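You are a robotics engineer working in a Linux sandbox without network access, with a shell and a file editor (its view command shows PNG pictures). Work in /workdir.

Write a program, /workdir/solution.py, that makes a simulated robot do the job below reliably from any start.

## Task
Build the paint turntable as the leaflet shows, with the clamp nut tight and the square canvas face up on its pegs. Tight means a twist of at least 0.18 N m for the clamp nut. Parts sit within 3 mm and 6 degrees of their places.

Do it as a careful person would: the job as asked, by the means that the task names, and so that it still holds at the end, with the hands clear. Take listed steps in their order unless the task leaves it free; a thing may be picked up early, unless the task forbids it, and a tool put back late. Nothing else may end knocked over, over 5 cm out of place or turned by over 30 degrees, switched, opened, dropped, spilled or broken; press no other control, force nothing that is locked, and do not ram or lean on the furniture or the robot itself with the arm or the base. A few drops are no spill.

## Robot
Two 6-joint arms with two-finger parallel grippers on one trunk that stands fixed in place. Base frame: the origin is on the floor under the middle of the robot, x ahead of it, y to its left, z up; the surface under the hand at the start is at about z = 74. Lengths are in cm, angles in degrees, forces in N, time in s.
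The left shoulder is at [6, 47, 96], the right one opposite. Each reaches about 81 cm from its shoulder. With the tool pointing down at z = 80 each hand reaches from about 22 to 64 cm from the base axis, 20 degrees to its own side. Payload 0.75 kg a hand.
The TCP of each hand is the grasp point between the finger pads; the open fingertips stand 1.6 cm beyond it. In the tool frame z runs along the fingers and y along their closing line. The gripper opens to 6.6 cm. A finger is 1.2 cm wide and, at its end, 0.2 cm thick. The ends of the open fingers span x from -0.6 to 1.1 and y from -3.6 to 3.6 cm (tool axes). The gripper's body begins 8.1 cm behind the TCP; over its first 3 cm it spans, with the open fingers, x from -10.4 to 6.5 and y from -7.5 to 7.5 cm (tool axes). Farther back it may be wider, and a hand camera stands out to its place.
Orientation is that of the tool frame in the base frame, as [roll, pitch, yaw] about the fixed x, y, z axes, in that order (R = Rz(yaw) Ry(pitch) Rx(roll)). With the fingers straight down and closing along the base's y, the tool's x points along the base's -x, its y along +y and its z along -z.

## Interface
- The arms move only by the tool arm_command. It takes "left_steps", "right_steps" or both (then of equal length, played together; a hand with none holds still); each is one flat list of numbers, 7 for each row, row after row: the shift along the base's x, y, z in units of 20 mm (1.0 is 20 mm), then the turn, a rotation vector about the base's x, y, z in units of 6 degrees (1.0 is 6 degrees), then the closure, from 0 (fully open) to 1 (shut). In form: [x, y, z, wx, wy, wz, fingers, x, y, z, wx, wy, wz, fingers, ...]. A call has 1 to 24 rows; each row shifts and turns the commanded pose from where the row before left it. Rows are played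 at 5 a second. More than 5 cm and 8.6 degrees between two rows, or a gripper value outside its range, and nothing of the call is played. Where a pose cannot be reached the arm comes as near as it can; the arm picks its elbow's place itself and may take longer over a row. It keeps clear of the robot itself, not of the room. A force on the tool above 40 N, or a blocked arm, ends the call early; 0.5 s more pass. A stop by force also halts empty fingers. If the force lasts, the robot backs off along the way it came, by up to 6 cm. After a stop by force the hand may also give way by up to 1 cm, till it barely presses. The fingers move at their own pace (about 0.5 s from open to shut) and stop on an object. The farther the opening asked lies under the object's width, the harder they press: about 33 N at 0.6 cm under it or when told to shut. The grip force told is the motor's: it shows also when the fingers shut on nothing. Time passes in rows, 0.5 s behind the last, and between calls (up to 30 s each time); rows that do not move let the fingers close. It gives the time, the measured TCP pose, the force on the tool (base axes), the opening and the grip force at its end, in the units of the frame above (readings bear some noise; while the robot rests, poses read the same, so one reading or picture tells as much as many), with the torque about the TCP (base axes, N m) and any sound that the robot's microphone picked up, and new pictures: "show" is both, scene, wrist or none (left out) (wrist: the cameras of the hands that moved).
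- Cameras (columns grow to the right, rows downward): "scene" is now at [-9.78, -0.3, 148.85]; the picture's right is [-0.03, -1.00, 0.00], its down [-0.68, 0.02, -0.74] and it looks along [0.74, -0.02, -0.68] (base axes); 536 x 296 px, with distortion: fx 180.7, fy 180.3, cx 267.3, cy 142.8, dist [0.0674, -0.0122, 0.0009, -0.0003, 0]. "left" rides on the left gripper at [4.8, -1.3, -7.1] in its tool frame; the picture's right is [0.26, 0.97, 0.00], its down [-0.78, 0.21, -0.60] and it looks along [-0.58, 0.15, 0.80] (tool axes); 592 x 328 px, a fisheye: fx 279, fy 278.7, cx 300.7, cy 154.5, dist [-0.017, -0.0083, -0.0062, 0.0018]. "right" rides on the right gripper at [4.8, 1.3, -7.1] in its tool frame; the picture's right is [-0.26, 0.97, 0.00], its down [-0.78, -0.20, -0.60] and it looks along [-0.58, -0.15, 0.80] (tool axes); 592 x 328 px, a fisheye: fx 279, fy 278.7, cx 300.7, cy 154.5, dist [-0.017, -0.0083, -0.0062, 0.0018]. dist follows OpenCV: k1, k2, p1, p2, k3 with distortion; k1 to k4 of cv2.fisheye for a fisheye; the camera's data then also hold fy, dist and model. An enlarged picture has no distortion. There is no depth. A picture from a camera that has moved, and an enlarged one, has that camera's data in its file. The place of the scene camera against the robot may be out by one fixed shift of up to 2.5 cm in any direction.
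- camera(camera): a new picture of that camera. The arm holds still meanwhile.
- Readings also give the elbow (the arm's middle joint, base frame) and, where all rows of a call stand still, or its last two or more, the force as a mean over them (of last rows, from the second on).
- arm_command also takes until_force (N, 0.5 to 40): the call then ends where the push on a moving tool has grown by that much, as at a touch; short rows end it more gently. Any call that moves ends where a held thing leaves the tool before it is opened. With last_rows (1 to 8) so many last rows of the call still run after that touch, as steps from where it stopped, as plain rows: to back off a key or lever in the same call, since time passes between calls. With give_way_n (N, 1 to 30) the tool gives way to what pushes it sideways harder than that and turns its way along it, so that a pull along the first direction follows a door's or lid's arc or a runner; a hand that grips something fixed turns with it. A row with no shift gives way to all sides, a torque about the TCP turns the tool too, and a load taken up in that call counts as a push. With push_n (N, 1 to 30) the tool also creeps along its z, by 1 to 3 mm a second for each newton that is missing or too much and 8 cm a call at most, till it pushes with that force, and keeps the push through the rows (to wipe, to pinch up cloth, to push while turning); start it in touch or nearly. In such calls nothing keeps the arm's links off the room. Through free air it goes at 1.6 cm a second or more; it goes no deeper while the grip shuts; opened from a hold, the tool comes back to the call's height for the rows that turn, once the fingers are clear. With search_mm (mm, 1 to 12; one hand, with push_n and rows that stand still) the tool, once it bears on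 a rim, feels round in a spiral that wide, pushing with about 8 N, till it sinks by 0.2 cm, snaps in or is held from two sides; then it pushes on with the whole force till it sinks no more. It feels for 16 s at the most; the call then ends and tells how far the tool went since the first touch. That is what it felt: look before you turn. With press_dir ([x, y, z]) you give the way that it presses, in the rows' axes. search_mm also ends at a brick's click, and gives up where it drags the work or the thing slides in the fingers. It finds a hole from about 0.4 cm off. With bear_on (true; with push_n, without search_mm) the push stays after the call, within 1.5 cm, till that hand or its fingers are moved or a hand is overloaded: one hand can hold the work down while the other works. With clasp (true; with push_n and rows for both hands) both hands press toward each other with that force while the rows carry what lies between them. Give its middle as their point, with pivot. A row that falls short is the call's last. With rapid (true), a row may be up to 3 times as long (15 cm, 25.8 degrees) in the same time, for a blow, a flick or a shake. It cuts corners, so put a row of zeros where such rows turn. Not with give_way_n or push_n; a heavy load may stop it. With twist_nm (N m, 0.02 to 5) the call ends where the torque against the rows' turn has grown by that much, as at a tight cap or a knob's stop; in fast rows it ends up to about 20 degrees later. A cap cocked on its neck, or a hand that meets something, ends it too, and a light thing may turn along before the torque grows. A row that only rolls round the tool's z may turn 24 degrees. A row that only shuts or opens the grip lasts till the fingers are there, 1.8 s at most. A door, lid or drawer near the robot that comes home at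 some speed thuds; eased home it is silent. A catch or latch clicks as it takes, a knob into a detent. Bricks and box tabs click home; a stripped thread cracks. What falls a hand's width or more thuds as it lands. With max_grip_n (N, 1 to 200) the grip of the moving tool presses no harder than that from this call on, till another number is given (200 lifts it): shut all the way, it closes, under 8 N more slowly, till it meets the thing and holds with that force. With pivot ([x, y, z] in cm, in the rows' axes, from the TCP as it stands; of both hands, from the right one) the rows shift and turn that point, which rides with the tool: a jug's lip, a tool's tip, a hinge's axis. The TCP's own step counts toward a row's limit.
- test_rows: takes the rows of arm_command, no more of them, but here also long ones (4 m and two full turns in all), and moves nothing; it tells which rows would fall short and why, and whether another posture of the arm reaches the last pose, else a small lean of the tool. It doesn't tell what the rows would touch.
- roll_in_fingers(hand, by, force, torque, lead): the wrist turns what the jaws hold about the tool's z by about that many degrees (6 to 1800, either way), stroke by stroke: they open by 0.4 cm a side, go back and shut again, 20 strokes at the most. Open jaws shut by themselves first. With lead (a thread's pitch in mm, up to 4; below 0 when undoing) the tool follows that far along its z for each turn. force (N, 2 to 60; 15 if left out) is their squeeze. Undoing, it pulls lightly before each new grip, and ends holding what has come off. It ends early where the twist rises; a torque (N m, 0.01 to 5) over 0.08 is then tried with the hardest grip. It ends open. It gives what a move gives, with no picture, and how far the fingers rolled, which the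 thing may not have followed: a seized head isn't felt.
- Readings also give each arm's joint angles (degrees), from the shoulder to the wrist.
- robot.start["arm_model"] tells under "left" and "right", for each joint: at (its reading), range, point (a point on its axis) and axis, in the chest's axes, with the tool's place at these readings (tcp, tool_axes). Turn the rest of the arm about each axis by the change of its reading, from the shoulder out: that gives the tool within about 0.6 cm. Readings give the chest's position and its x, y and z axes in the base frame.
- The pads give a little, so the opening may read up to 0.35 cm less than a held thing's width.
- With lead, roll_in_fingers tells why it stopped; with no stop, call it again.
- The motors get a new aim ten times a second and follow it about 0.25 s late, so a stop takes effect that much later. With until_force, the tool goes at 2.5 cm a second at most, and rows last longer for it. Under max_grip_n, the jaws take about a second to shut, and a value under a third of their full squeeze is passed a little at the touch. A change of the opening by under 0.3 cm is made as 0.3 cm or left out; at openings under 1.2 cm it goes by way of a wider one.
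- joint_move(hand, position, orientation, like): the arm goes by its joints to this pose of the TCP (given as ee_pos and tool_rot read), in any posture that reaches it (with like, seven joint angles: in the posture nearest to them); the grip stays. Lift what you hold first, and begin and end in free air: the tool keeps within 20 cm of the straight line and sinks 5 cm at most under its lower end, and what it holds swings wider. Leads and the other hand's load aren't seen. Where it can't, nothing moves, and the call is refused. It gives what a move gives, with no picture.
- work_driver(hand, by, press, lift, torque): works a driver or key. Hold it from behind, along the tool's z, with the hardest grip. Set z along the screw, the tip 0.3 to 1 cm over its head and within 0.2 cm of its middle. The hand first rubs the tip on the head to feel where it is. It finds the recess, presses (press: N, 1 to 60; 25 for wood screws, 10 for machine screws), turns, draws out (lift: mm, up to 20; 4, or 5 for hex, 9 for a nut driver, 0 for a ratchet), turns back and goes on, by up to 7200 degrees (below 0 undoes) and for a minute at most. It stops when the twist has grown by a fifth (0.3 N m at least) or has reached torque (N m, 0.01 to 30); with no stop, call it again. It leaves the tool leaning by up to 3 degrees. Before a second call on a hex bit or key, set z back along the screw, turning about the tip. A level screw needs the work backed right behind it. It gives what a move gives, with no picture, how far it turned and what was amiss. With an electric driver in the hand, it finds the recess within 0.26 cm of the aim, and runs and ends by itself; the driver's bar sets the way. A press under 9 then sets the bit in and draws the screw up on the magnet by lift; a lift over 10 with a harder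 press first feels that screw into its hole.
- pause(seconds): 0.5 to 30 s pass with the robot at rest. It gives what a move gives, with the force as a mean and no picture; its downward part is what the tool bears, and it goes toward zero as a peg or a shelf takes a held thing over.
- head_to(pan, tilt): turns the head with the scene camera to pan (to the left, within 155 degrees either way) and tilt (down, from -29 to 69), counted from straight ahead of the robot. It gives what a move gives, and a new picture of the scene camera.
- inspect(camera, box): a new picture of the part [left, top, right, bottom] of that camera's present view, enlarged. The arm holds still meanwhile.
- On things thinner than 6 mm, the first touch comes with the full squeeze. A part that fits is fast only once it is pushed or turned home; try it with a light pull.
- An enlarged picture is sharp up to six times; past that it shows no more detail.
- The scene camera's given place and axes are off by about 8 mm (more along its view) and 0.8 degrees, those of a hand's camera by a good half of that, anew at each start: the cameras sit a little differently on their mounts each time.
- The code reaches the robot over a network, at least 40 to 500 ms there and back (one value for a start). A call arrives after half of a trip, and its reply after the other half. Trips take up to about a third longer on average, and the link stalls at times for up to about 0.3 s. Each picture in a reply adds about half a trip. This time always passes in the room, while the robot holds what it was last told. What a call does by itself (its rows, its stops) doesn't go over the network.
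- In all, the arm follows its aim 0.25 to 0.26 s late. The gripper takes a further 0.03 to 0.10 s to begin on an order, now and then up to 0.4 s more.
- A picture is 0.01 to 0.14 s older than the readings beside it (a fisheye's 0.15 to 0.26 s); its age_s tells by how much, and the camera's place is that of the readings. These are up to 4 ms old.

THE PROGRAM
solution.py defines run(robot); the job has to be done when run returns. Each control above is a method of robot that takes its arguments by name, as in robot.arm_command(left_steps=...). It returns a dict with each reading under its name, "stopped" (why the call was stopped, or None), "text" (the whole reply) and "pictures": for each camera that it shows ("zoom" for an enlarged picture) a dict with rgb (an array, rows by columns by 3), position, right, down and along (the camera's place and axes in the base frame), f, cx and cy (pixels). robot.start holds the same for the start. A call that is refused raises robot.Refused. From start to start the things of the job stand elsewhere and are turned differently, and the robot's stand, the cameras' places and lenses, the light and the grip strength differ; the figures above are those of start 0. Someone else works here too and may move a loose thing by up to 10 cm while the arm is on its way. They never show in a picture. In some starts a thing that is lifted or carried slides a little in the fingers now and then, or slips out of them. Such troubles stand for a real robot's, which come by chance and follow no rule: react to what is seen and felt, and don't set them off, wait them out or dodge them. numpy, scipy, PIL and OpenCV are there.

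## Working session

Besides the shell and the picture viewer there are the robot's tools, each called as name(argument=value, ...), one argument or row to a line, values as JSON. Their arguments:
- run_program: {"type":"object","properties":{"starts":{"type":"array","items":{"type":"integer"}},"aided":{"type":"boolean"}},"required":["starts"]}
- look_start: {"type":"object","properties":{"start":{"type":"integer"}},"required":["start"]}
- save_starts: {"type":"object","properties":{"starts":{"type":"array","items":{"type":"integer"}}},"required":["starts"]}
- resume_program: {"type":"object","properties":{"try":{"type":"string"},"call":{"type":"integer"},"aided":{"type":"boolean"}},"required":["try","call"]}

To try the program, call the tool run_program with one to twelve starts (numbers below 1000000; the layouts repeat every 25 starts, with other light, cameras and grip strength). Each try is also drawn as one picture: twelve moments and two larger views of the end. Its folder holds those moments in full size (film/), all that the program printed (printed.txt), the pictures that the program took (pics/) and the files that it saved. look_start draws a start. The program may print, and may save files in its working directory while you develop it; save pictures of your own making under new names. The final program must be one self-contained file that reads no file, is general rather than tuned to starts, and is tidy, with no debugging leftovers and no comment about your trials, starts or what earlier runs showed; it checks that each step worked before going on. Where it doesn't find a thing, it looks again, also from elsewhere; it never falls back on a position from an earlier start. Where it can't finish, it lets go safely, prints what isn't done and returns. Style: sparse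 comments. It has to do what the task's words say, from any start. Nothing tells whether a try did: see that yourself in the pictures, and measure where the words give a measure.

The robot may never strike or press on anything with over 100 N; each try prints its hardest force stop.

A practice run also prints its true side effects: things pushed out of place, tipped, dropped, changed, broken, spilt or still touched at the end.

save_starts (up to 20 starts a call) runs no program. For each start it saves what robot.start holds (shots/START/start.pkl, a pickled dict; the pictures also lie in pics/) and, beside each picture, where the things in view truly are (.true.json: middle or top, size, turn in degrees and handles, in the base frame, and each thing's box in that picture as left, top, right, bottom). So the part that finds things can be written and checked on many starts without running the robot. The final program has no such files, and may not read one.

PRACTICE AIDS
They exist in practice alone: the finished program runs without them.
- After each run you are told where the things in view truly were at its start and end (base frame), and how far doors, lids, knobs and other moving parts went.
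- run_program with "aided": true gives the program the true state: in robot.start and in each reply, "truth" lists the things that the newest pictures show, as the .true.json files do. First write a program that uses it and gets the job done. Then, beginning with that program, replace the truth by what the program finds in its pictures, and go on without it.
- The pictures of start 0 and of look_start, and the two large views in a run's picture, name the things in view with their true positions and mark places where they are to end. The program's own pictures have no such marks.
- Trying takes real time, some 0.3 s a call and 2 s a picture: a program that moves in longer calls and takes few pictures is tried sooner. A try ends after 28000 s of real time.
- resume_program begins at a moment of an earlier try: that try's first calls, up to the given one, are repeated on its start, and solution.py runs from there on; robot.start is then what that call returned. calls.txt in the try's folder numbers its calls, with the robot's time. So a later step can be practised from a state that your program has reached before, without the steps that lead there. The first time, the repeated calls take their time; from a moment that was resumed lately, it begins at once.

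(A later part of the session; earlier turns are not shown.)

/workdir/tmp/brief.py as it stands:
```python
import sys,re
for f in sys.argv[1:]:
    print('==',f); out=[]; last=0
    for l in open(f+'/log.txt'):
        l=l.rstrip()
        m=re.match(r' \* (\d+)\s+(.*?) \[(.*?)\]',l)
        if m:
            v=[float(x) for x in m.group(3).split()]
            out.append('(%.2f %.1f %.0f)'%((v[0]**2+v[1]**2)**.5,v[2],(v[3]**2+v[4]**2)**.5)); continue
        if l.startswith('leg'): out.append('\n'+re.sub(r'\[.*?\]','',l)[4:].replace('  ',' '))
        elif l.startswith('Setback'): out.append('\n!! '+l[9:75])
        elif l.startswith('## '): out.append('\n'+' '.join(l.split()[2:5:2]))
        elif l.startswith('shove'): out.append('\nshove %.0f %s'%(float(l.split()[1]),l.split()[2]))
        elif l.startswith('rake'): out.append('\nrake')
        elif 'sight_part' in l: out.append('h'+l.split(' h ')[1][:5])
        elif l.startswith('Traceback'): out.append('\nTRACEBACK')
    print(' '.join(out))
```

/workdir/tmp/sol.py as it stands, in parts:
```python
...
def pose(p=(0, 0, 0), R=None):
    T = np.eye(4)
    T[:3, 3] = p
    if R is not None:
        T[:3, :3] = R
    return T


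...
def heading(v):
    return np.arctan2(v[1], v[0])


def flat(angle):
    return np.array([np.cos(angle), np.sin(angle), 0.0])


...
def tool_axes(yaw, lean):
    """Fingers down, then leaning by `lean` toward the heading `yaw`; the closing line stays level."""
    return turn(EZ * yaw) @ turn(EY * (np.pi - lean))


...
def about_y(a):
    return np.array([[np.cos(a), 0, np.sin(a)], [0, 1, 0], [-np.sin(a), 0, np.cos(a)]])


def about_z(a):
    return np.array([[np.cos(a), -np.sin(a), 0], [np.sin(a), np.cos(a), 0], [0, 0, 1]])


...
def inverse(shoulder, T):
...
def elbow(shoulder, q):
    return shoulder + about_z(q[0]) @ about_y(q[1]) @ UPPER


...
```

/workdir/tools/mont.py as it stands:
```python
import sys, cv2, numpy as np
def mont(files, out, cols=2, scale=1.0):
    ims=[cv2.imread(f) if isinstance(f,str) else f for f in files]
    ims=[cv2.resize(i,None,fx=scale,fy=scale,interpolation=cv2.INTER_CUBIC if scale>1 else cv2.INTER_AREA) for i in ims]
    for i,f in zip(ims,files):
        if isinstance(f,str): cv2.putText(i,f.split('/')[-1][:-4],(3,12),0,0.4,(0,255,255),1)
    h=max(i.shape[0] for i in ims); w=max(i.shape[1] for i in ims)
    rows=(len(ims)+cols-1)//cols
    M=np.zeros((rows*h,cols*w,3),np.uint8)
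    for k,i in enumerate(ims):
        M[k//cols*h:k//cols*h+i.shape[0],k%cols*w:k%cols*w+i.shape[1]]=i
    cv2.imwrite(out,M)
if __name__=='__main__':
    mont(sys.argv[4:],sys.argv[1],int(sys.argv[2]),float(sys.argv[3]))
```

```bash
cd /workdir; head -30 runs/072_start3/log.txt | cut -c1-330; python tmp/brief.py runs/072_start{5,12,13,15,17} | grep -v "^s[0-9]* [0-9]* *$" | cut -c1-250
```

```text
   STOP 45 stopped in row 19 (right hand): the arm was blocked (upper arm on something outside); the commanded pose is now the measured one
Setback: the right arm was stopped: stopped in row 19 (right hand): the arm was blocked (upper arm on something outside); the commanded pose is now the measured one
   STOP 50 stopped in row 3 (right hand): the arm was blocked; the commanded pose is now the measured one
Setback: the right arm was stopped: stopped in row 3 (right hand): the arm was blocked; the commanded pose is now the measured one
   STOP 96 stopped in row 19 (right hand): the arm was blocked (upper arm on something outside); the commanded pose is now the measured one
Setback: the right arm was stopped: stopped in row 19 (right hand): the arm was blocked (upper arm on something outside); the commanded pose is now the measured one
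   STOP 142 stopped in row 17 (right hand): the arm was blocked (upper arm on something outside); the commanded pose is now the measured one
Setback: the right arm was stopped: stopped in row 17 (right hand): the arm was blocked (upper arm on something outside); the commanded pose is now the measured one
   STOP 188 stopped in row 17 (right hand): the arm was blocked (upper arm on something outside); the commanded pose is now the measured one
Setback: the right arm was stopped: stopped in row 17 (right hand): the arm was blocked (upper arm on something outside); the commanded pose is now the measured one
   STOP 234 stopped in row 19 (right hand): the arm was blocked (upper arm on something outside); the commanded pose is now the measured one
Setback: the right arm was stopped: stopped in row 19 (right hand): the arm was blocked (upper arm on something outside); the commanded pose is now the measured one
   STOP 280 stopped in row 17 (right hand): the arm was blocked (upper arm on something outside); the commanded pose is now the measured one
Setback: the right arm was stopped: stopped in row 17 (right hand): the arm was blocked (upper arm on something outside); the commanded pose is now the measured one
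   STOP 326 stopped in row 17 (right hand): the arm was blocked (upper arm on something outside); the commanded pose is now the measured one
Setback: the right arm was stopped: stopped in row 17 (right hand): the arm was blocked (upper arm on something outside); the commanded pose is now the measured one
   STOP 372 stopped in row 17 (right hand): the arm was blocked (upper arm on something outside); the commanded pose is now the measured one
Setback: the right arm was stopped: stopped in row 17 (right hand): the arm was blocked (upper arm on something outside); the commanded pose is now the measured one
## checkpoint s0 call 372 clock 705.0
## checkpoint s1 call 375 clock 710.6
Not done: the thrust bearing is not pressed home; the hub is not fitted; the yellow arm is not fitted; the blue arm is not fitted; the washer is not fitted; the clamp nut is not tight; the pegs are not all in; the canvas is not on its pegs; the far wall is not in; the right wall is not in; the left wall is not in; the near wall 
== runs/072_start5

thrust bearing left lean 26 False 0.0  
thrust bearing right lean 26 True 0.0  (0.14 4.4 1) (0.09 3.0 1) (0.10 2.6 4) h2.61  h2.56  h0.05  
hub left lean 34 False 0.0  
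hub right lean 26 True 0.0  (0.24 3.4 0) (0.06 2.3 0) (0.08 0.5 3) h0.01  
yellow arm left lean 50 True 0.0  (0.21 4.5 1) (0.10 1.6 1) (0.09 0.1 1) h0.00  
rake 
blue arm left lean 50 True 90.0  
shove 90 right 
blue arm left lean 50 True 0.0  (0.20 4.1 1) (0.14 1.0 1) (0.05 0.6 1) (0.07 1.0 0) (0.04 0.6 0) (0.11 0.8 0) (0.02 0.6 1) (0.07 1.1 1) (0.21 0.6 1) (0.08 1.3 1) (0.29 1.2 1) (0.09 1.2 1) (0.23 1.2 1) (0.10 1.2 2) (0.08 0.1 3) h-0.02 
washer left lean 26 False 0.0  
washer right lean 26 True 0.0  (0.24 3.5 3) (0.03 2.1 0) (0.09 1.6 1) (0.07 1.6 3) (0.13 1.2 2) h0.05  
clamp nut left lean 34 False 0.0  
clamp nut right lean 27 True 0.0  (0.15 2.8 0) (0.07 1.8 1) (0.06 0.8 1) h0.76  h0.76  h0.53  h0.31  h0.14  h0.06  h0.06  
peg right lean 27 True 0.0  (0.17 3.0 1) (0.01 1.3 1) (0.03 0.4 1) h0.02  
peg left lean 41 True 0.0  (0.64 3.1 2) (0.13 1.6 1) (0.04 0.1 2) h-0.04 
peg left lean 42 True 90.0  
shove 90 right 
peg left lean 42 True 0.0  (0.63 2.9 1) (0.12 1.4 1) (0.06 0.5 5) h0.03  
peg left lean 42 True 180.0  
shove -100 right 
shove -75 right 
peg left lean 42 True 0.0  
peg left lean 50 True 0.0  
peg left lean 82 True 0.0  (0.05 2.7 0) (0.11 1.7 0) (0.03 0.2 1) h-0.02 
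shove -87 right 
shove 3 right 
canvas right lean 81 True 0.0  (0.17 3.7 0) (0.02 1.6 0) (0.07 -0.1 0) (0.36 0.1 2) 
wall right lean 34 True 0.0  (0.98 3.0 0) (0.08 0.7 0) (0.09 -0.0 0) 
wall right lean 0 True 0.0  (0.97 5.6 3) (0.08 3.2 0) (0.05 1.7 0) 
wall right lean 31 True 0.0  (0.24 3.1 1) (0.06 0.7 0) (0.02 0.2 0) 
wall right lean 0 True 0.0  
!! the right arm was stopped: stopped in row 4 (right hand): the held 
!! the wall is not to be found 
!! the wall is not to be found 
!! the wall is not to be found 
!! the wall is not to be found 
!! the wall is not to be found 
!! the wall is not to be found 
!! the wall is not to be found 
!! the wall is not to be found 
== runs/072_start12

thrust bearing left lean 34 True 0.0  (0.40 4.7 1) (0.01 3.3 1) (0.10 2.6 1) h2.55  h2.60  h-0.12 
hub left lean 34 True 0.0  (0.17 3.1 1) (0.04 2.2 0) (0.04 0.6 1) h0.05  
yellow arm left lean 30 True 0.0  (0.55 4.8 0) (0.09 1.5 2) (0.05 0.3 2) h0.02  
blue arm left lean 18 True 90.0  
shove 90 left 
blue arm left lean 18 True 0.0  
!! the left arm was stopped: stopped in row 3 (left hand): the held t h-0.08 
blue arm left lean 26 True 0.0  (0.34 4.1 2) (0.25 1.2 1) (0.22 1.2 2) (0.09 1.2 1) (0.32 0.6 1) (0.06 0.9 1) (0.21 0.6 1) (0.11 1.2 1) (0.03 0.1 1) h0.01  
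washer left lean 34 True 0.0  (0.32 3.3 0) (0.05 2.3 0) (0.06 1.2 0) h0.00  
clamp nut left lean 34 True 0.0  (0.22 2.5 1) (0.08 1.8 1) (0.02 0.7 1) h0.74  h0.76  h0.52  h0.32  h0.15  h0.06  h0.05  
peg left lean 26 True 0.0  (0.54 2.6 1) (0.09 1.3 0) (0.08 0.4 1) h-0.08 
peg left lean 50 True 0.0  (0.28 2.7 1) (0.09 1.7 0) (0.07 0.0 1) h-0.05 
peg left lean 49 True 90.0  
shove 70 right 
shove 18 right 
peg left lean 50 True 0.0  (0.07 2.5 1) (0.04 1.5 1) (0.14 0.1 1) h-0.05 
peg left lean 34 True 90.0  
shove 90 right 
peg left lean 34 True 0.0  (0.25 2.3 3) (0.15 1.4 1) (0.01 0.3 0) h-0.06 
shove -44 right 
canvas right lean 81 True 0.0  
!! the right arm was stopped: stopped in row 6 (right hand): the held 
!! the canvas is not to be found 
!! the canvas is not to be found 
!! the canvas is not to be found 
!! the canvas is not to be found 
!! the canvas is not to be found 
!! the canvas is not to be found 
!! the canvas is not to be found 
!! the canvas is not to be found 
== runs/072_start13

thrust bearing left lean 18 False 0.0  
thrust bearing right lean 26 True 0.0  (0.22 4.4 1) (0.10 3.4 1) (0.09 2.6 2) h2.59  h2.54  h-0.09 
hub left lean 42 True 0.0  (0.21 3.3 1) (0.10 2.3 1) (0.11 0.6 1) h0.04  
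rake 
rake 
yellow arm left lean 34 True 0.0  (0.33 4.7 0) (0.04 1.6 0) (0.06 0.9 1) (0.06 1.5 1) (0.03 0.0 1) h0.01  
blue arm left lean 2 False 0.0  
blue arm left lean 26 True 90.0  
shove 90 left 
blue arm left lean 27 True 0.0  (0.30 4.0 0) (0.21 1.2 1) (0.17 1.0 12) 
!! the left arm cannot reach that far 
blue arm left lean 26 True 0.0  (0.05 4.1 1) (0.14 1.3 1) (0.17 1.3 3) (0.08 1.2 0) (0.23 0.9 13) 
!! the left arm cannot reach that far 
blue arm left lean 26 True 0.0  (0.11 3.5 1) (0.24 1.2 1) (0.27 1.2 1) (0.13 1.2 1) (0.03 0.1 1) h0.01  
washer left lean 18 False 0.0  
washer right lean 26 True 0.0  (0.10 3.5 1) (0.08 2.1 0) (0.08 1.0 1) h0.05  
clamp nut left lean 42 True 0.0  (0.25 2.9 1) (0.05 1.5 1) (0.07 0.8 0) h0.75  h0.76  h0.53  h0.31  h0.15  h0.06  h0.05  
peg left lean 26 True 0.0  (0.14 3.1 0) (0.06 1.5 0) (0.05 0.4 4) h-0.02 
peg left lean 26 True 90.0  
shove 90 right 
peg left lean 26 True 0.0  (0.12 3.0 0) (0.08 1.7 1) (0.06 0.2 2) h-0.06 
peg left lean 26 True 90.0  
shove 90 right 
peg left lean 26 True 0.0  (0.28 3.1 1) (0.01 1.5 0) (0.08 0.4 4) h-0.04 
peg left lean 26 True 90.0  
shove 90 right 
peg left lean 26 True 0.0  (0.34 3.0 0) (0.08 1.5 1) (0.09 0.3 1) h-0.04 
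shove 85 right 
shove -3 right 
canvas right lean 81 True 0.0  (0.39 3.8 1) (0.13 1.6 0) (0.01 0.1 0) 
wall right lean 34 True 0.0  (0.56 2.7 1) (0.09 0.8 0) (0.07 -0.0 0) 
wall right lean 0 True 0.0  (0.56 5.7 1) (0.07 3.2 0) (0.07 1.6 1) 
wall right lean 29 True 0.0  (1.03 2.5 1) (0.10 0.8 0) (0.18 0.0 0) 
wall right lean 0 True 0.0  (0.31 4.9 2) (0.10 3.2 0) (0.04 1.4 0) 
== runs/072_start15

thrust bearing left lean 34 True 0.0  (0.17 4.3 0) (0.08 3.5 0) (0.09 2.5 0) h2.40  h2.35  h-0.05 
hub left lean 34 True 0.0  (0.56 3.1 0) (0.08 2.3 0) (0.05 0.4 0) h-0.14 
rake 
yellow arm left lean 34 True 0.0  (0.53 4.3 1) (0.04 1.7 1) (0.04 0.2 2) h0.01  
blue arm left lean 26 True 45.0  
shove 45 right 
blue arm left lean 26 True 0.0  (0.43 3.6 0) (0.08 1.0 1) (0.02 0.0 1) h-0.01 
washer left lean 42 True 0.0  
washer left lean 42 True 0.0  (0.26 3.3 1) (0.01 2.4 0) (0.04 0.9 0) h-0.01 
clamp nut left lean 42 True 0.0  (0.57 2.8 1) (0.02 1.6 0) (0.05 0.8 0) h0.76  h0.79  h0.53  h0.31  h0.15  h0.07  h0.09  
peg left lean 18 True 0.0  (0.48 2.8 2) (0.07 1.6 0) (0.03 0.4 1) h-0.02 
peg left lean 26 True -45.0  
shove -45 right 
peg left lean 27 True 0.0  (0.35 2.3 3) (0.07 1.6 2) (0.04 0.2 1) h-0.05 
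peg left lean 26 True -90.0  
shove -90 right 
peg left lean 27 True 0.0  (0.07 2.9 0) (0.03 1.5 1) (0.07 0.1 1) h0.02  
peg left lean 27 True -90.0  
shove -90 right 
peg left lean 27 True 0.0  (0.13 2.6 1) (0.08 1.6 1) (0.04 0.3 0) h-0.04 
shove 61 right 
shove -4 right 
canvas right lean 81 True 0.0  (0.55 3.9 0) (0.06 1.5 0) (0.11 -0.1 1) 
wall right lean 17 True 0.0  (0.61 3.0 2) (0.12 0.6 0) (0.12 0.0 1) 
wall right lean 0 True 0.0  (0.41 5.6 2) (0.04 3.2 0) (0.07 1.8 1) 
wall right lean 19 True 0.0  (0.21 2.7 1) (0.12 0.9 1) (0.09 -0.1 1) 
wall right lean 0 True 0.0  (0.34 6.0 1) (0.14 3.4 1) (0.07 1.3 1) 
== runs/072_start17

thrust bearing left lean 18 False 0.0  
thrust bearing right lean 10 True 0.0  (0.08 4.8 0) (0.08 3.2 1) (0.04 2.6 1) h2.48  h2.55  h-0.06 
hub left lean 42 True 0.0  (0.32 3.2 0) (0.11 2.4 1) (0.04 0.3 1) h0.08  
yellow arm left lean 26 True 0.0  (0.25 4.3 1) (0.08 1.0 1) (0.13 1.2 1) (0.05 1.6 1) (0.13 1.2 1) (0.07 1.6 1) (0.05 -0.0 2) h0.00  
rake 
blue arm left lean 34 True 90.0  
shove 90 left 
blue arm left lean 34 True 0.0  
blue arm left lean 34 True 0.0  (0.22 3.9 1) (0.18 1.2 0) (0.17 1.2 1) (0.08 1.2 1) (0.18 1.2 1) (0.10 1.2 1) (0.25 1.2 1) (0.07 1.0 1) (0.20 0.7 1) (0.05 0.8 1) (0.10 0.7 1) (0.07 0.8 0) (0.13 0.6 1) (0.04 1.0 1) (0.07 0.1 1) h0.01  
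washer left lean 34 True 0.0  (0.16 3.0 0) (0.03 1.8 0) (0.12 1.5 0) h0.00  
clamp nut left lean 42 True 0.0  (0.32 2.5 0) (0.05 1.6 1) (0.03 0.7 0) h0.72  h0.77  h0.53  h0.30  h0.16  h0.06  h0.07  
peg left lean 25 True 0.0  (0.44 3.1 0) (0.13 1.4 0) (0.07 0.5 1) h-0.05 
peg left lean 26 True 90.0  
shove 90 right 
peg left lean 26 True 0.0  (0.22 2.8 1) (0.05 1.4 1) (0.05 0.5 1) h-0.04 
peg left lean 26 True 90.0  
shove 90 right 
peg left lean 26 True 0.0  (0.26 2.6 1) (0.05 1.3 0) (0.06 0.4 1) h-0.05 
peg left lean 58 True 45.0  
shove 45 right 
peg left lean 58 True 0.0  (0.15 2.8 1) (0.06 1.6 0) (0.03 0.3 1) h-0.03 
shove -48 right 
canvas right lean 81 True 0.0  (0.15 3.4 1) (0.03 1.5 1) (0.09 0.2 1) (0.28 0.0 1) (0.33 0.3 0) 
wall right lean 17 True 0.0  (0.33 2.7 0) (0.06 0.6 0) (0.09 -0.0 0) 
wall right lean 0 True 0.0  (0.35 5.5 2) (0.08 3.1 0) (0.06 1.8 0) 
wall right lean 19 True 0.0  (0.12 2.3 0) (0.15 0.7 0) (0.46 0.5 1) (0.23 1.0 0) (0.21 -0.2 0) 
wall right lean 0 True 0.0  (0.12 5.3 1) (0.10 3.1 0) (0.05 1.4 0) 
```

```bash
cd /workdir && for f in runs/070_start*/log.txt runs/072_start*/log.txt; do grep -B2 "STOP.*held thing" $f | grep -v check_ | cut -c1-150 | sed "s|^|${f:5:12} |"; done; grep -B2 -h "STOP.*held thing" runs/067_start*/printed.txt | cut -c1-150; grep -A12 "STOP" runs/072_start12/log.txt | sed -n 1,14p | cut -c1-200
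```

```text
070_start13/  * 498  washer [-0.15  0.1   0.71 -0.02  0.82  0.01] 0.69 gap 2.58 [51.52 -4.33 82.6 ] [([50.7, -3.9, 82.3], 140.0, 0)]
070_start13/    STOP 499 stopped in row 4 (left hand): the held thing left the tool; the commanded pose is now the measured one
070_start18/    spot 126 peg False 0.65[43.5  32.17 76.99] tilt 0[([43.6, 32.4, 77.0], 119.0, 0)] 0.0s
070_start18/    spot 128 hub True 0.58[37.03 23.39 77.63] tilt 0[([38.0, 23.5, 77.5], 175.0, 0)] 0.4s
070_start18/    STOP 134 stopped in row 6 (left hand): the held thing left the tool; the commanded pose is now the measured one
070_start18/ --
070_start18/    spot 195 washer False 0.35[45.72 33.39 75.07] tilt 11[] 0.3s
070_start18/    spot 197 yellow arm True 0.94[51.13 30.83 75.41] tilt 0[([51.8, 31.3, 75.5], -86.0, 0)] 0.3s
070_start18/    STOP 202 stopped in row 6 (left hand): the held thing left the tool; the commanded pose is now the measured one
070_start18/ --
070_start18/  * 522  washer [  0.04  -0.01   0.71  -6.14 -13.26   0.05] 0.75 gap 2.71 [45.33 -4.34 82.59] [([45.8, -3.9, 82.3], -54.0, 15)]
070_start18/    STOP 524 stopped in row 3 (left hand): the held thing left the tool; the commanded pose is now the measured one
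070_start2/l    spot 76 peg False 0.72[38.72  1.48 76.07] tilt 1[([37.9, 1.1, 76.1], -142.0, 0)] 0.6s
070_start2/l    spot 78 thrust bearing True 0.60[46.37  1.65 76.68] tilt 0[([45.3, 1.4, 76.6], -78.0, 0)] 0.3s
070_start2/l    STOP 84 stopped in row 6 (right hand): the held thing left the tool; the commanded pose is now the measured one
072_start12/    spot 209 blue arm True 0.90[61.14 27.74 75.58] tilt 0[([61.1, 27.4, 75.5], 76.0, 0)] 0.6s
072_start12/    pick 219 True gap 2.32 score 0.89 crooked False [-0.02 -0.11 -0.05  0.48 -0.37 -0.78] 26.5s
072_start12/    STOP 220 stopped in row 3 (left hand): the held thing left the tool; the commanded pose is now the measured one
072_start12/ --
072_start12/    spot 664 canvas True 0.84[ 51.24 -41.43  82.55] tilt 90[([50.8, -41.6, 82.5], -90.0, 90)] 0.1s
072_start12/    spot 666 canvas True 0.82[ 51.25 -41.46  82.55] tilt 89[([50.8, -41.6, 82.5], -90.0, 90)] 0.1s
072_start12/    STOP 670 stopped in row 6 (right hand): the held thing left the tool; the commanded pose is now the measured one
072_start5/l    spot 915 wall True 0.95[ 55.88 -32.01  80.46] tilt 3[([55.8, -31.2, 80.4], 0.0, 3)] 0.1s
072_start5/l    spot 917 wall True 0.85[ 55.76 -32.02  80.5 ] tilt 3[([55.8, -31.2, 80.4], 0.0, 3)] 0.1s
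072_start5/l    STOP 922 stopped in row 4 (right hand): the held thing left the tool; the commanded pose is now the measured one
   spot 131 peg False 0.58[40.72 20.04 74.82] 0.1s
   spot 134 hub True 0.49[39.95 24.75 74.91] 0.4s
   STOP 140 stopped in row 21 (left hand): the held thing left the tool; the commanded pose is now the measured one
--
   spot 535 peg True 0.75[28.3  13.13 74.82] 0.3s
   spot 537 peg True 0.76[34.07 10.45 74.96] 0.3s
   STOP 543 stopped in row 5 (right hand): the held thing left the tool; the commanded pose is now the measured one
   STOP 220 stopped in row 3 (left hand): the held thing left the tool; the commanded pose is now the measured one
Setback: the left arm was stopped: stopped in row 3 (left hand): the held thing left the tool; the commanded pose is now the measured one
witness 0.68 2304 [-0.01  0.   -0.    0.    0.    0.01]
   check_base 0.70[ 0.12 -0.21 -0.09 -0.13 -0.11 -0.04] 0.3s
   check_rotor 0.79[ 0.01 -0.02  2.83  0.18 -0.31 53.74] 0.4s
   survey wash[34.5 14.3 75.2]0.85 clam[48.7 39.2 75.5]0.77 blue[61.1 28.1 75.4]0.71 peg[68.9 25.4 76.1]0.67 peg[53.9 38.4 77. ]0.65 peg[42.4 39.8 76. ]0.63 peg[36.  28.7 75.9]0.56 11.4s
   check_base 0.72[ 0.17 -0.06  0.09  0.46 -0.38  0.12] 0.3s
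   check_rotor 0.68[-0.   -0.03  2.85  0.17  0.02 53.96] 0.5s
   sight_part 236 blue arm h -0.08 score 0.24[([50.8, -4.0, 80.8], 54.0, 0)] 2.5s
route 5.544701129043574 15
leg blue arm left [-3.24  0.    2.02] lean 26 True 0.0 [51.37 -3.62 80.34]
   spot 238 blue arm True 0.79[60.76 27.71 75.61] tilt 1[([60.7, 27.5, 75.5], 76.0, 0)] 0.4s
   spot 238 peg True 0.38[68.76 24.78 76.12] tilt 1[([68.5, 24.8, 76.2], -95.0, 0)] 0.3s
--
```

```bash
cd /workdir && for s in 5 13 15 17; do echo == $s; awk '/checkpoint s7/,/checkpoint s8/' runs/072_start$s/log.txt | grep -v "check_base\|spot\|witness \|left sees\|checkpoint\|pick\|^leg" | cut -c1-170; done; tail -22 runs/072_start13/log.txt | grep "canvas" | cut -c1-170
```

```text
== 5
 * 767  canvas [ 0.15  0.09  3.67 -0.14  0.31  0.18] 0.82 gap 1.61 [56.63 -9.34 89.  ] [([56.2, -8.9, 89.0], -177.0, 9)]
 * 772  canvas [-0.    0.02  1.56  0.1  -0.06  0.19] 0.86 gap 1.61 [56.48 -9.41 86.89] [([56.0, -9.0, 86.9], -177.0, 9)]
 * 782  canvas [-0.03 -0.06 -0.1   0.07 -0.12  0.35] 0.88 gap 1.61 [56.45 -9.49 85.23] [([56.0, -9.1, 85.2], -177.0, 9)]
   sight_built 792 canvas [ 0.25 -0.06 -0.01 -0.02  0.41 -0.25] score 0.84[56.55 -9.5  84.45][([56.1, -9.1, 84.4], -178.0, 0)] 0.2s
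 * 796  canvas [ 0.36 -0.05  0.07 -0.2   1.67 -0.21] 0.89 gap 1.63 [56.88 -9.47 85.4 ] [([56.4, -9.0, 85.4], -177.0, 11)]
   sight_built 806 canvas [ 0.1   0.04 -0.02  0.11  0.47 -1.06] score 0.86[56.4  -9.4  84.44][([55.9, -9.0, 84.5], -178.0, 0)] 0.3s
   sight_built 813 canvas [-0.22  0.01 -0.03 -0.05  0.25 -0.95] score 0.85[56.09 -9.43 84.43][([55.6, -9.0, 84.4], -178.0, 0)] 0.2s
== 13
 * 865  canvas [-0.17  0.35  3.84 -0.55  0.57 -0.64] 0.80 gap 1.63 [51.4  -4.23 89.17] [([50.8, -3.8, 89.1], -179.0, 10)]
 * 868  canvas [-0.09 -0.09  1.64 -0.12 -0.01 -0.24] 0.84 gap 1.63 [51.47 -4.67 86.97] [([50.9, -4.2, 86.9], -179.0, 9)]
 * 874  canvas [ 0.01 -0.01  0.14  0.25 -0.19  0.52] 0.86 gap 1.63 [51.56 -4.58 85.48] [([51.0, -4.1, 85.4], -178.0, 9)]
   sight_built 884 canvas [ 0.14  0.06 -0.09  0.21  0.46  0.46] score 0.82[51.52 -4.52 84.37][([50.9, -4.0, 84.5], -178.0, 0)] 0.2s
   sight_built 891 canvas [-0.21  0.04 -0.02 -0.21  0.17 -0.11] score 0.83[51.16 -4.54 84.44][([50.6, -4.1, 84.4], -178.0, 0)] 0.2s
== 15
 * 597  canvas [ 0.09  0.54  3.85  0.49 -0.01  0.99] 0.83 gap 1.62 [46.27 -7.83 89.18] [([46.0, -8.5, 89.2], -179.0, 9)]
 * 601  canvas [-0.   -0.06  1.48 -0.02  0.26 -0.16] 0.87 gap 1.62 [46.18 -8.42 86.81] [([46.0, -9.1, 86.8], 180.0, 9)]
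 * 609  canvas [-0.11  0.01 -0.12  0.35 -0.39  0.33] 0.86 gap 1.62 [46.1  -8.36 85.21] [([45.8, -9.1, 85.3], -180.0, 9)]
   sight_built 619 canvas [ 0.03  0.01 -0.05  0.23  0.77  0.77] score 0.86[46.   -8.36 84.41][([45.8, -9.1, 84.5], -179.0, 1)] 0.4s
   sight_built 626 canvas [-0.23  0.01 -0.07  0.04  0.22 -0.05] score 0.90[45.77 -8.35 84.39][([45.5, -9.1, 84.4], 180.0, 0)] 0.3s
== 17
 * 733  canvas [-0.14 -0.06  3.44 -0.61  0.53 -0.51] 0.84 gap 1.62 [45.97 -8.92 88.78] [([45.9, -9.1, 88.8], 180.0, 10)]
 * 737  canvas [-0.03 -0.01  1.48  0.06  0.57 -0.09] 0.86 gap 1.62 [46.05 -8.87 86.81] [([46.0, -9.1, 86.8], -180.0, 10)]
 * 744  canvas [-0.07 -0.05  0.16  0.06  0.53  0.27] 0.87 gap 1.62 [46.04 -8.92 85.5 ] [([45.9, -9.1, 85.5], -179.0, 9)]
   sight_built 754 canvas [ 0.17 -0.05 -0.09  0.16  0.07 -0.  ] score 0.88[46.08 -8.91 84.37][([45.9, -9.1, 84.4], -180.0, 0)] 0.4s
 * 758  canvas [ 0.27 -0.07  0.04 -0.12  1.22 -0.02] 0.89 gap 1.63 [46.39 -8.94 85.37] [([46.3, -9.1, 85.4], -180.0, 10)]
   sight_built 768 canvas [ 0.16 -0.13  0.    0.1   0.92  0.18] score 0.90[46.11 -8.98 84.46][([46.0, -9.2, 84.5], -179.0, 1)] 0.3s
 * 772  canvas [ 0.32 -0.09  0.32  0.19  0.33 -0.17] 0.88 gap 1.63 [46.41 -8.97 85.65] [([46.3, -9.2, 85.6], -180.0, 9)]
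   sight_built 782 canvas [ 0.01  0.14 -0.03  0.18  0.57  0.02] score 0.88[45.93 -8.72 84.43][([45.8, -8.9, 84.5], -180.0, 0)] 0.3s
   sight_built 789 canvas [-0.24  0.07 -0.04 -0.08  0.17 -0.23] score 0.91[45.67 -8.8  84.42][([45.5, -9.0, 84.4], -180.0, 0)] 0.4s
   sight_built 1026 canvas [-0.21  0.02 -0.   -0.21  0.1  -0.09] score 0.86[51.14 -4.53 84.46][([50.6, -4.1, 84.4], -178.0, 0)] 0.2s
```

```bash
cd /workdir && ls runs/072_start12/film runs/072_start12/pics | tail -22; python tools/mont.py tmp/m.jpg 2 1 runs/072_start12/pics/66[0-9]*right* runs/072_start5/pics/91[0-9]*right* 2>&1 | tail -1
```

```text
689_zoom.json
689_zoom.png
691_left.json
691_left.png
692_zoom.json
692_zoom.png
706_left.json
706_left.png
707_zoom.json
707_zoom.png
710_left.json
710_left.png
711_zoom.json
711_zoom.png
718_right.json
718_right.png
720_zoom.json
720_zoom.png
722_right.json
722_right.png
724_right.json
724_right.png
```

View /workdir/runs/072_start12/film.png

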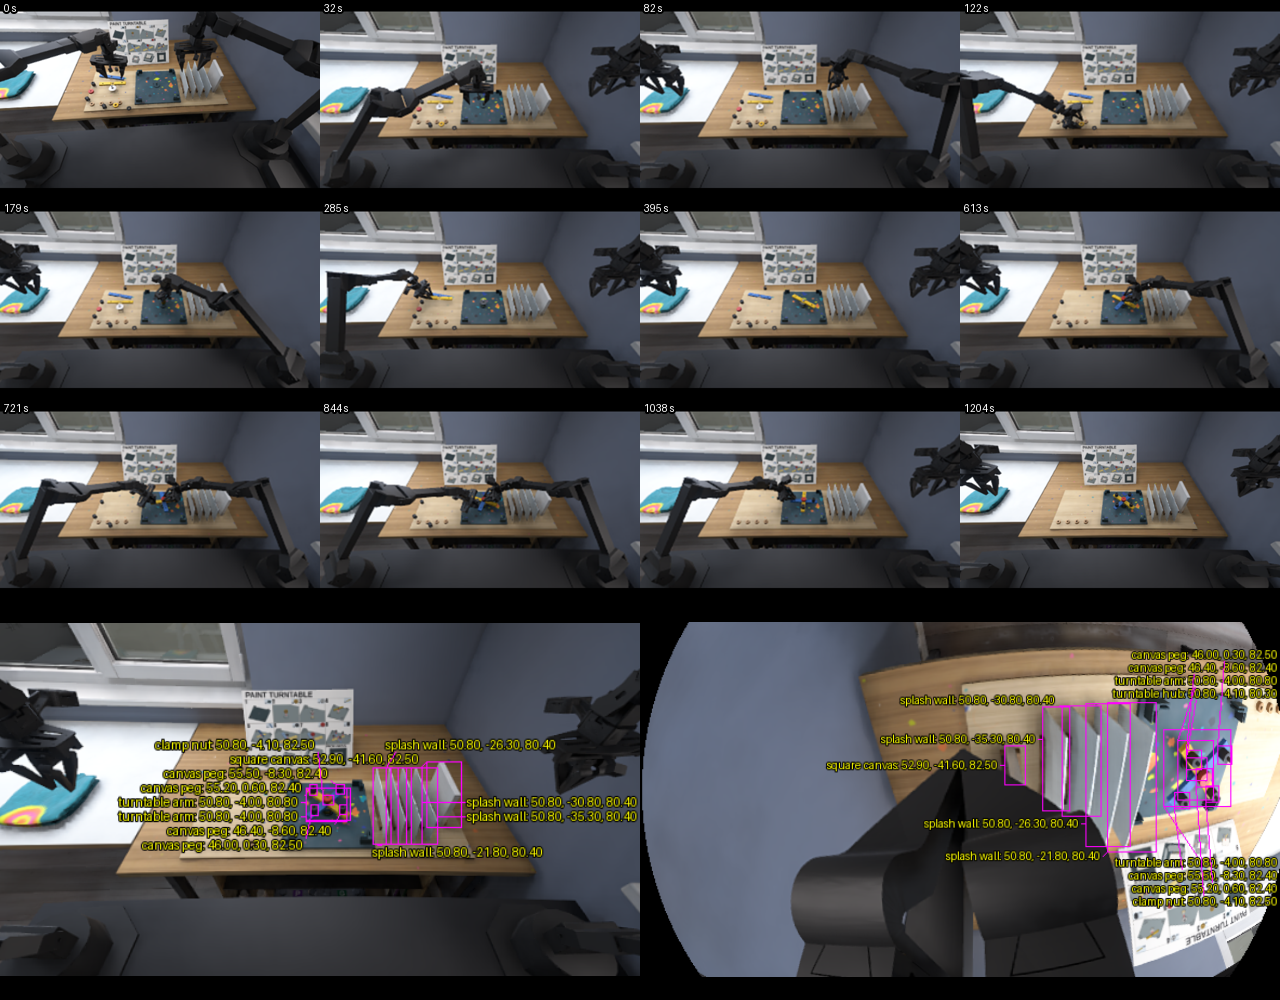

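```bash
cd /workdir && python tools/mont.py tmp/m.jpg 2 1 runs/072_start12/pics/718_right.png runs/072_start12/pics/724_right.png $(ls runs/072_start17/pics/*zoom.png | tail -1) $(ls runs/072_start17/pics/*right.png | tail -1)
```

```text
(no output)
```

View /workdir/tmp/m.jpg

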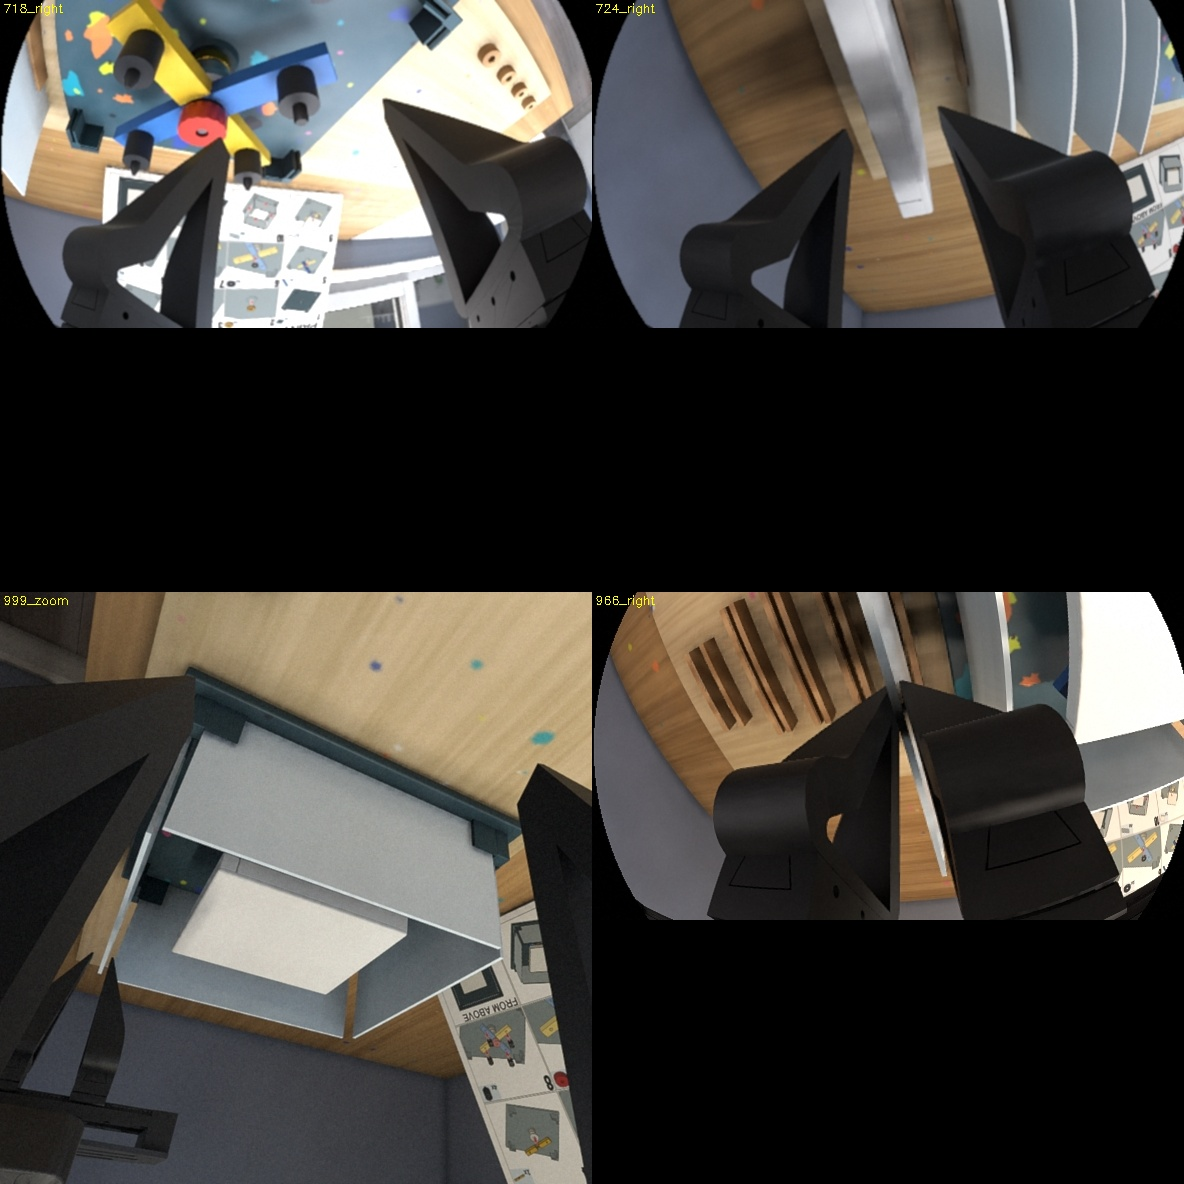

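```bash
cd /workdir && cat > tmp/a9.py <<'E'
from dev import *
sh=np.array([6,-47,96.])
for bx,by in ((40.8,-4),(45.8,-4),(45.8,-14),(40.8,-14),(50.8,-4)):
    B=np.array([bx,by,74.9]); out=[]
    for lim in (0,34):
      out=[]
      for back, aside, height, swivel, lean in ((20, 0, 100, 0, 5), (12, 10, 98, -45, 0), (12, -8, 98, 40, 20),(32, 6, 100, -10, 25), (22, -16, 101, 35, 0)):
        way=heading(B-sh); back=min(back,np.hypot(*(B-sh)[:2])-lim); place=B-flat(way)*back+flat(way+np.pi/2)*aside
        q=inverse(sh,pose([*place[:2],height],tool_axes(way+swivel*DEG,lean*DEG)))
        c=sh+about_z(q[0])@about_y(q[1])@[0,0,30]
        out.append('q1 %.0f corner %.1f elbow %.1f'%(q[1]/DEG,c[1]-(by-60),elbow(sh,q)[1]-(by-60)))
      print(bx,by,lim,out)
E
python - < tmp/a9.py
```

```text
40.8 -4 0 ['q1 -3 corner 15.7 elbow 20.3', 'q1 18 corner 25.2 elbow 30.3', 'q1 10 corner 19.8 elbow 23.0', 'q1 -36 corner -0.1 elbow 4.6', 'q1 3 corner 17.6 elbow 20.1']
40.8 -4 34 ['q1 -3 corner 15.7 elbow 20.3', 'q1 18 corner 25.2 elbow 30.3', 'q1 10 corner 19.8 elbow 23.0', 'q1 -15 corner 9.8 elbow 15.1', 'q1 4 corner 17.9 elbow 20.5']
45.8 -4 0 ['q1 3 corner 18.1 elbow 22.4', 'q1 24 corner 27.6 elbow 32.3', 'q1 16 corner 21.1 elbow 24.1', 'q1 -29 corner 3.3 elbow 8.2', 'q1 8 corner 18.7 elbow 21.1']
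45.8 -4 34 ['q1 3 corner 18.1 elbow 22.4', 'q1 24 corner 27.6 elbow 32.3', 'q1 16 corner 21.1 elbow 24.1', 'q1 -15 corner 10.0 elbow 15.2', 'q1 8 corner 18.7 elbow 21.1']
45.8 -14 0 ['q1 -10 corner 23.7 elbow 27.5', 'q1 11 corner 31.7 elbow 36.4', 'q1 4 corner 27.7 elbow 29.7', 'q1 -43 corner 7.4 elbow 11.6', 'q1 -3 corner 26.7 elbow 27.8']
45.8 -14 34 ['q1 -6 corner 25.1 elbow 28.9', 'q1 11 corner 31.7 elbow 36.4', 'q1 4 corner 27.7 elbow 29.7', 'q1 -15 corner 20.5 elbow 25.3', 'q1 4 corner 27.5 elbow 29.0']
40.8 -14 0 ['q1 -17 corner 21.0 elbow 24.9', 'q1 4 corner 29.0 elbow 34.1', 'q1 -2 corner 26.5 elbow 28.7', 'q1 -50 corner 3.9 elbow 7.7', 'q1 -9 corner 26.0 elbow 27.2']
40.8 -14 34 ['q1 -6 corner 25.0 elbow 29.0', 'q1 4 corner 29.0 elbow 34.1', 'q1 -2 corner 26.5 elbow 28.7', 'q1 -15 corner 20.3 elbow 25.2', 'q1 4 corner 27.6 elbow 29.5']
50.8 -4 0 ['q1 9 corner 20.4 elbow 24.4', 'q1 32 corner 30.2 elbow 34.3', 'q1 22 corner 22.4 elbow 25.0', 'q1 -22 corner 6.8 elbow 11.7', 'q1 15 corner 19.8 elbow 22.0']
50.8 -4 34 ['q1 9 corner 20.4 elbow 24.4', 'q1 32 corner 30.2 elbow 34.3', 'q1 22 corner 22.4 elbow 25.0', 'q1 -15 corner 10.2 elbow 15.2', 'q1 15 corner 19.8 elbow 22.0']
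```

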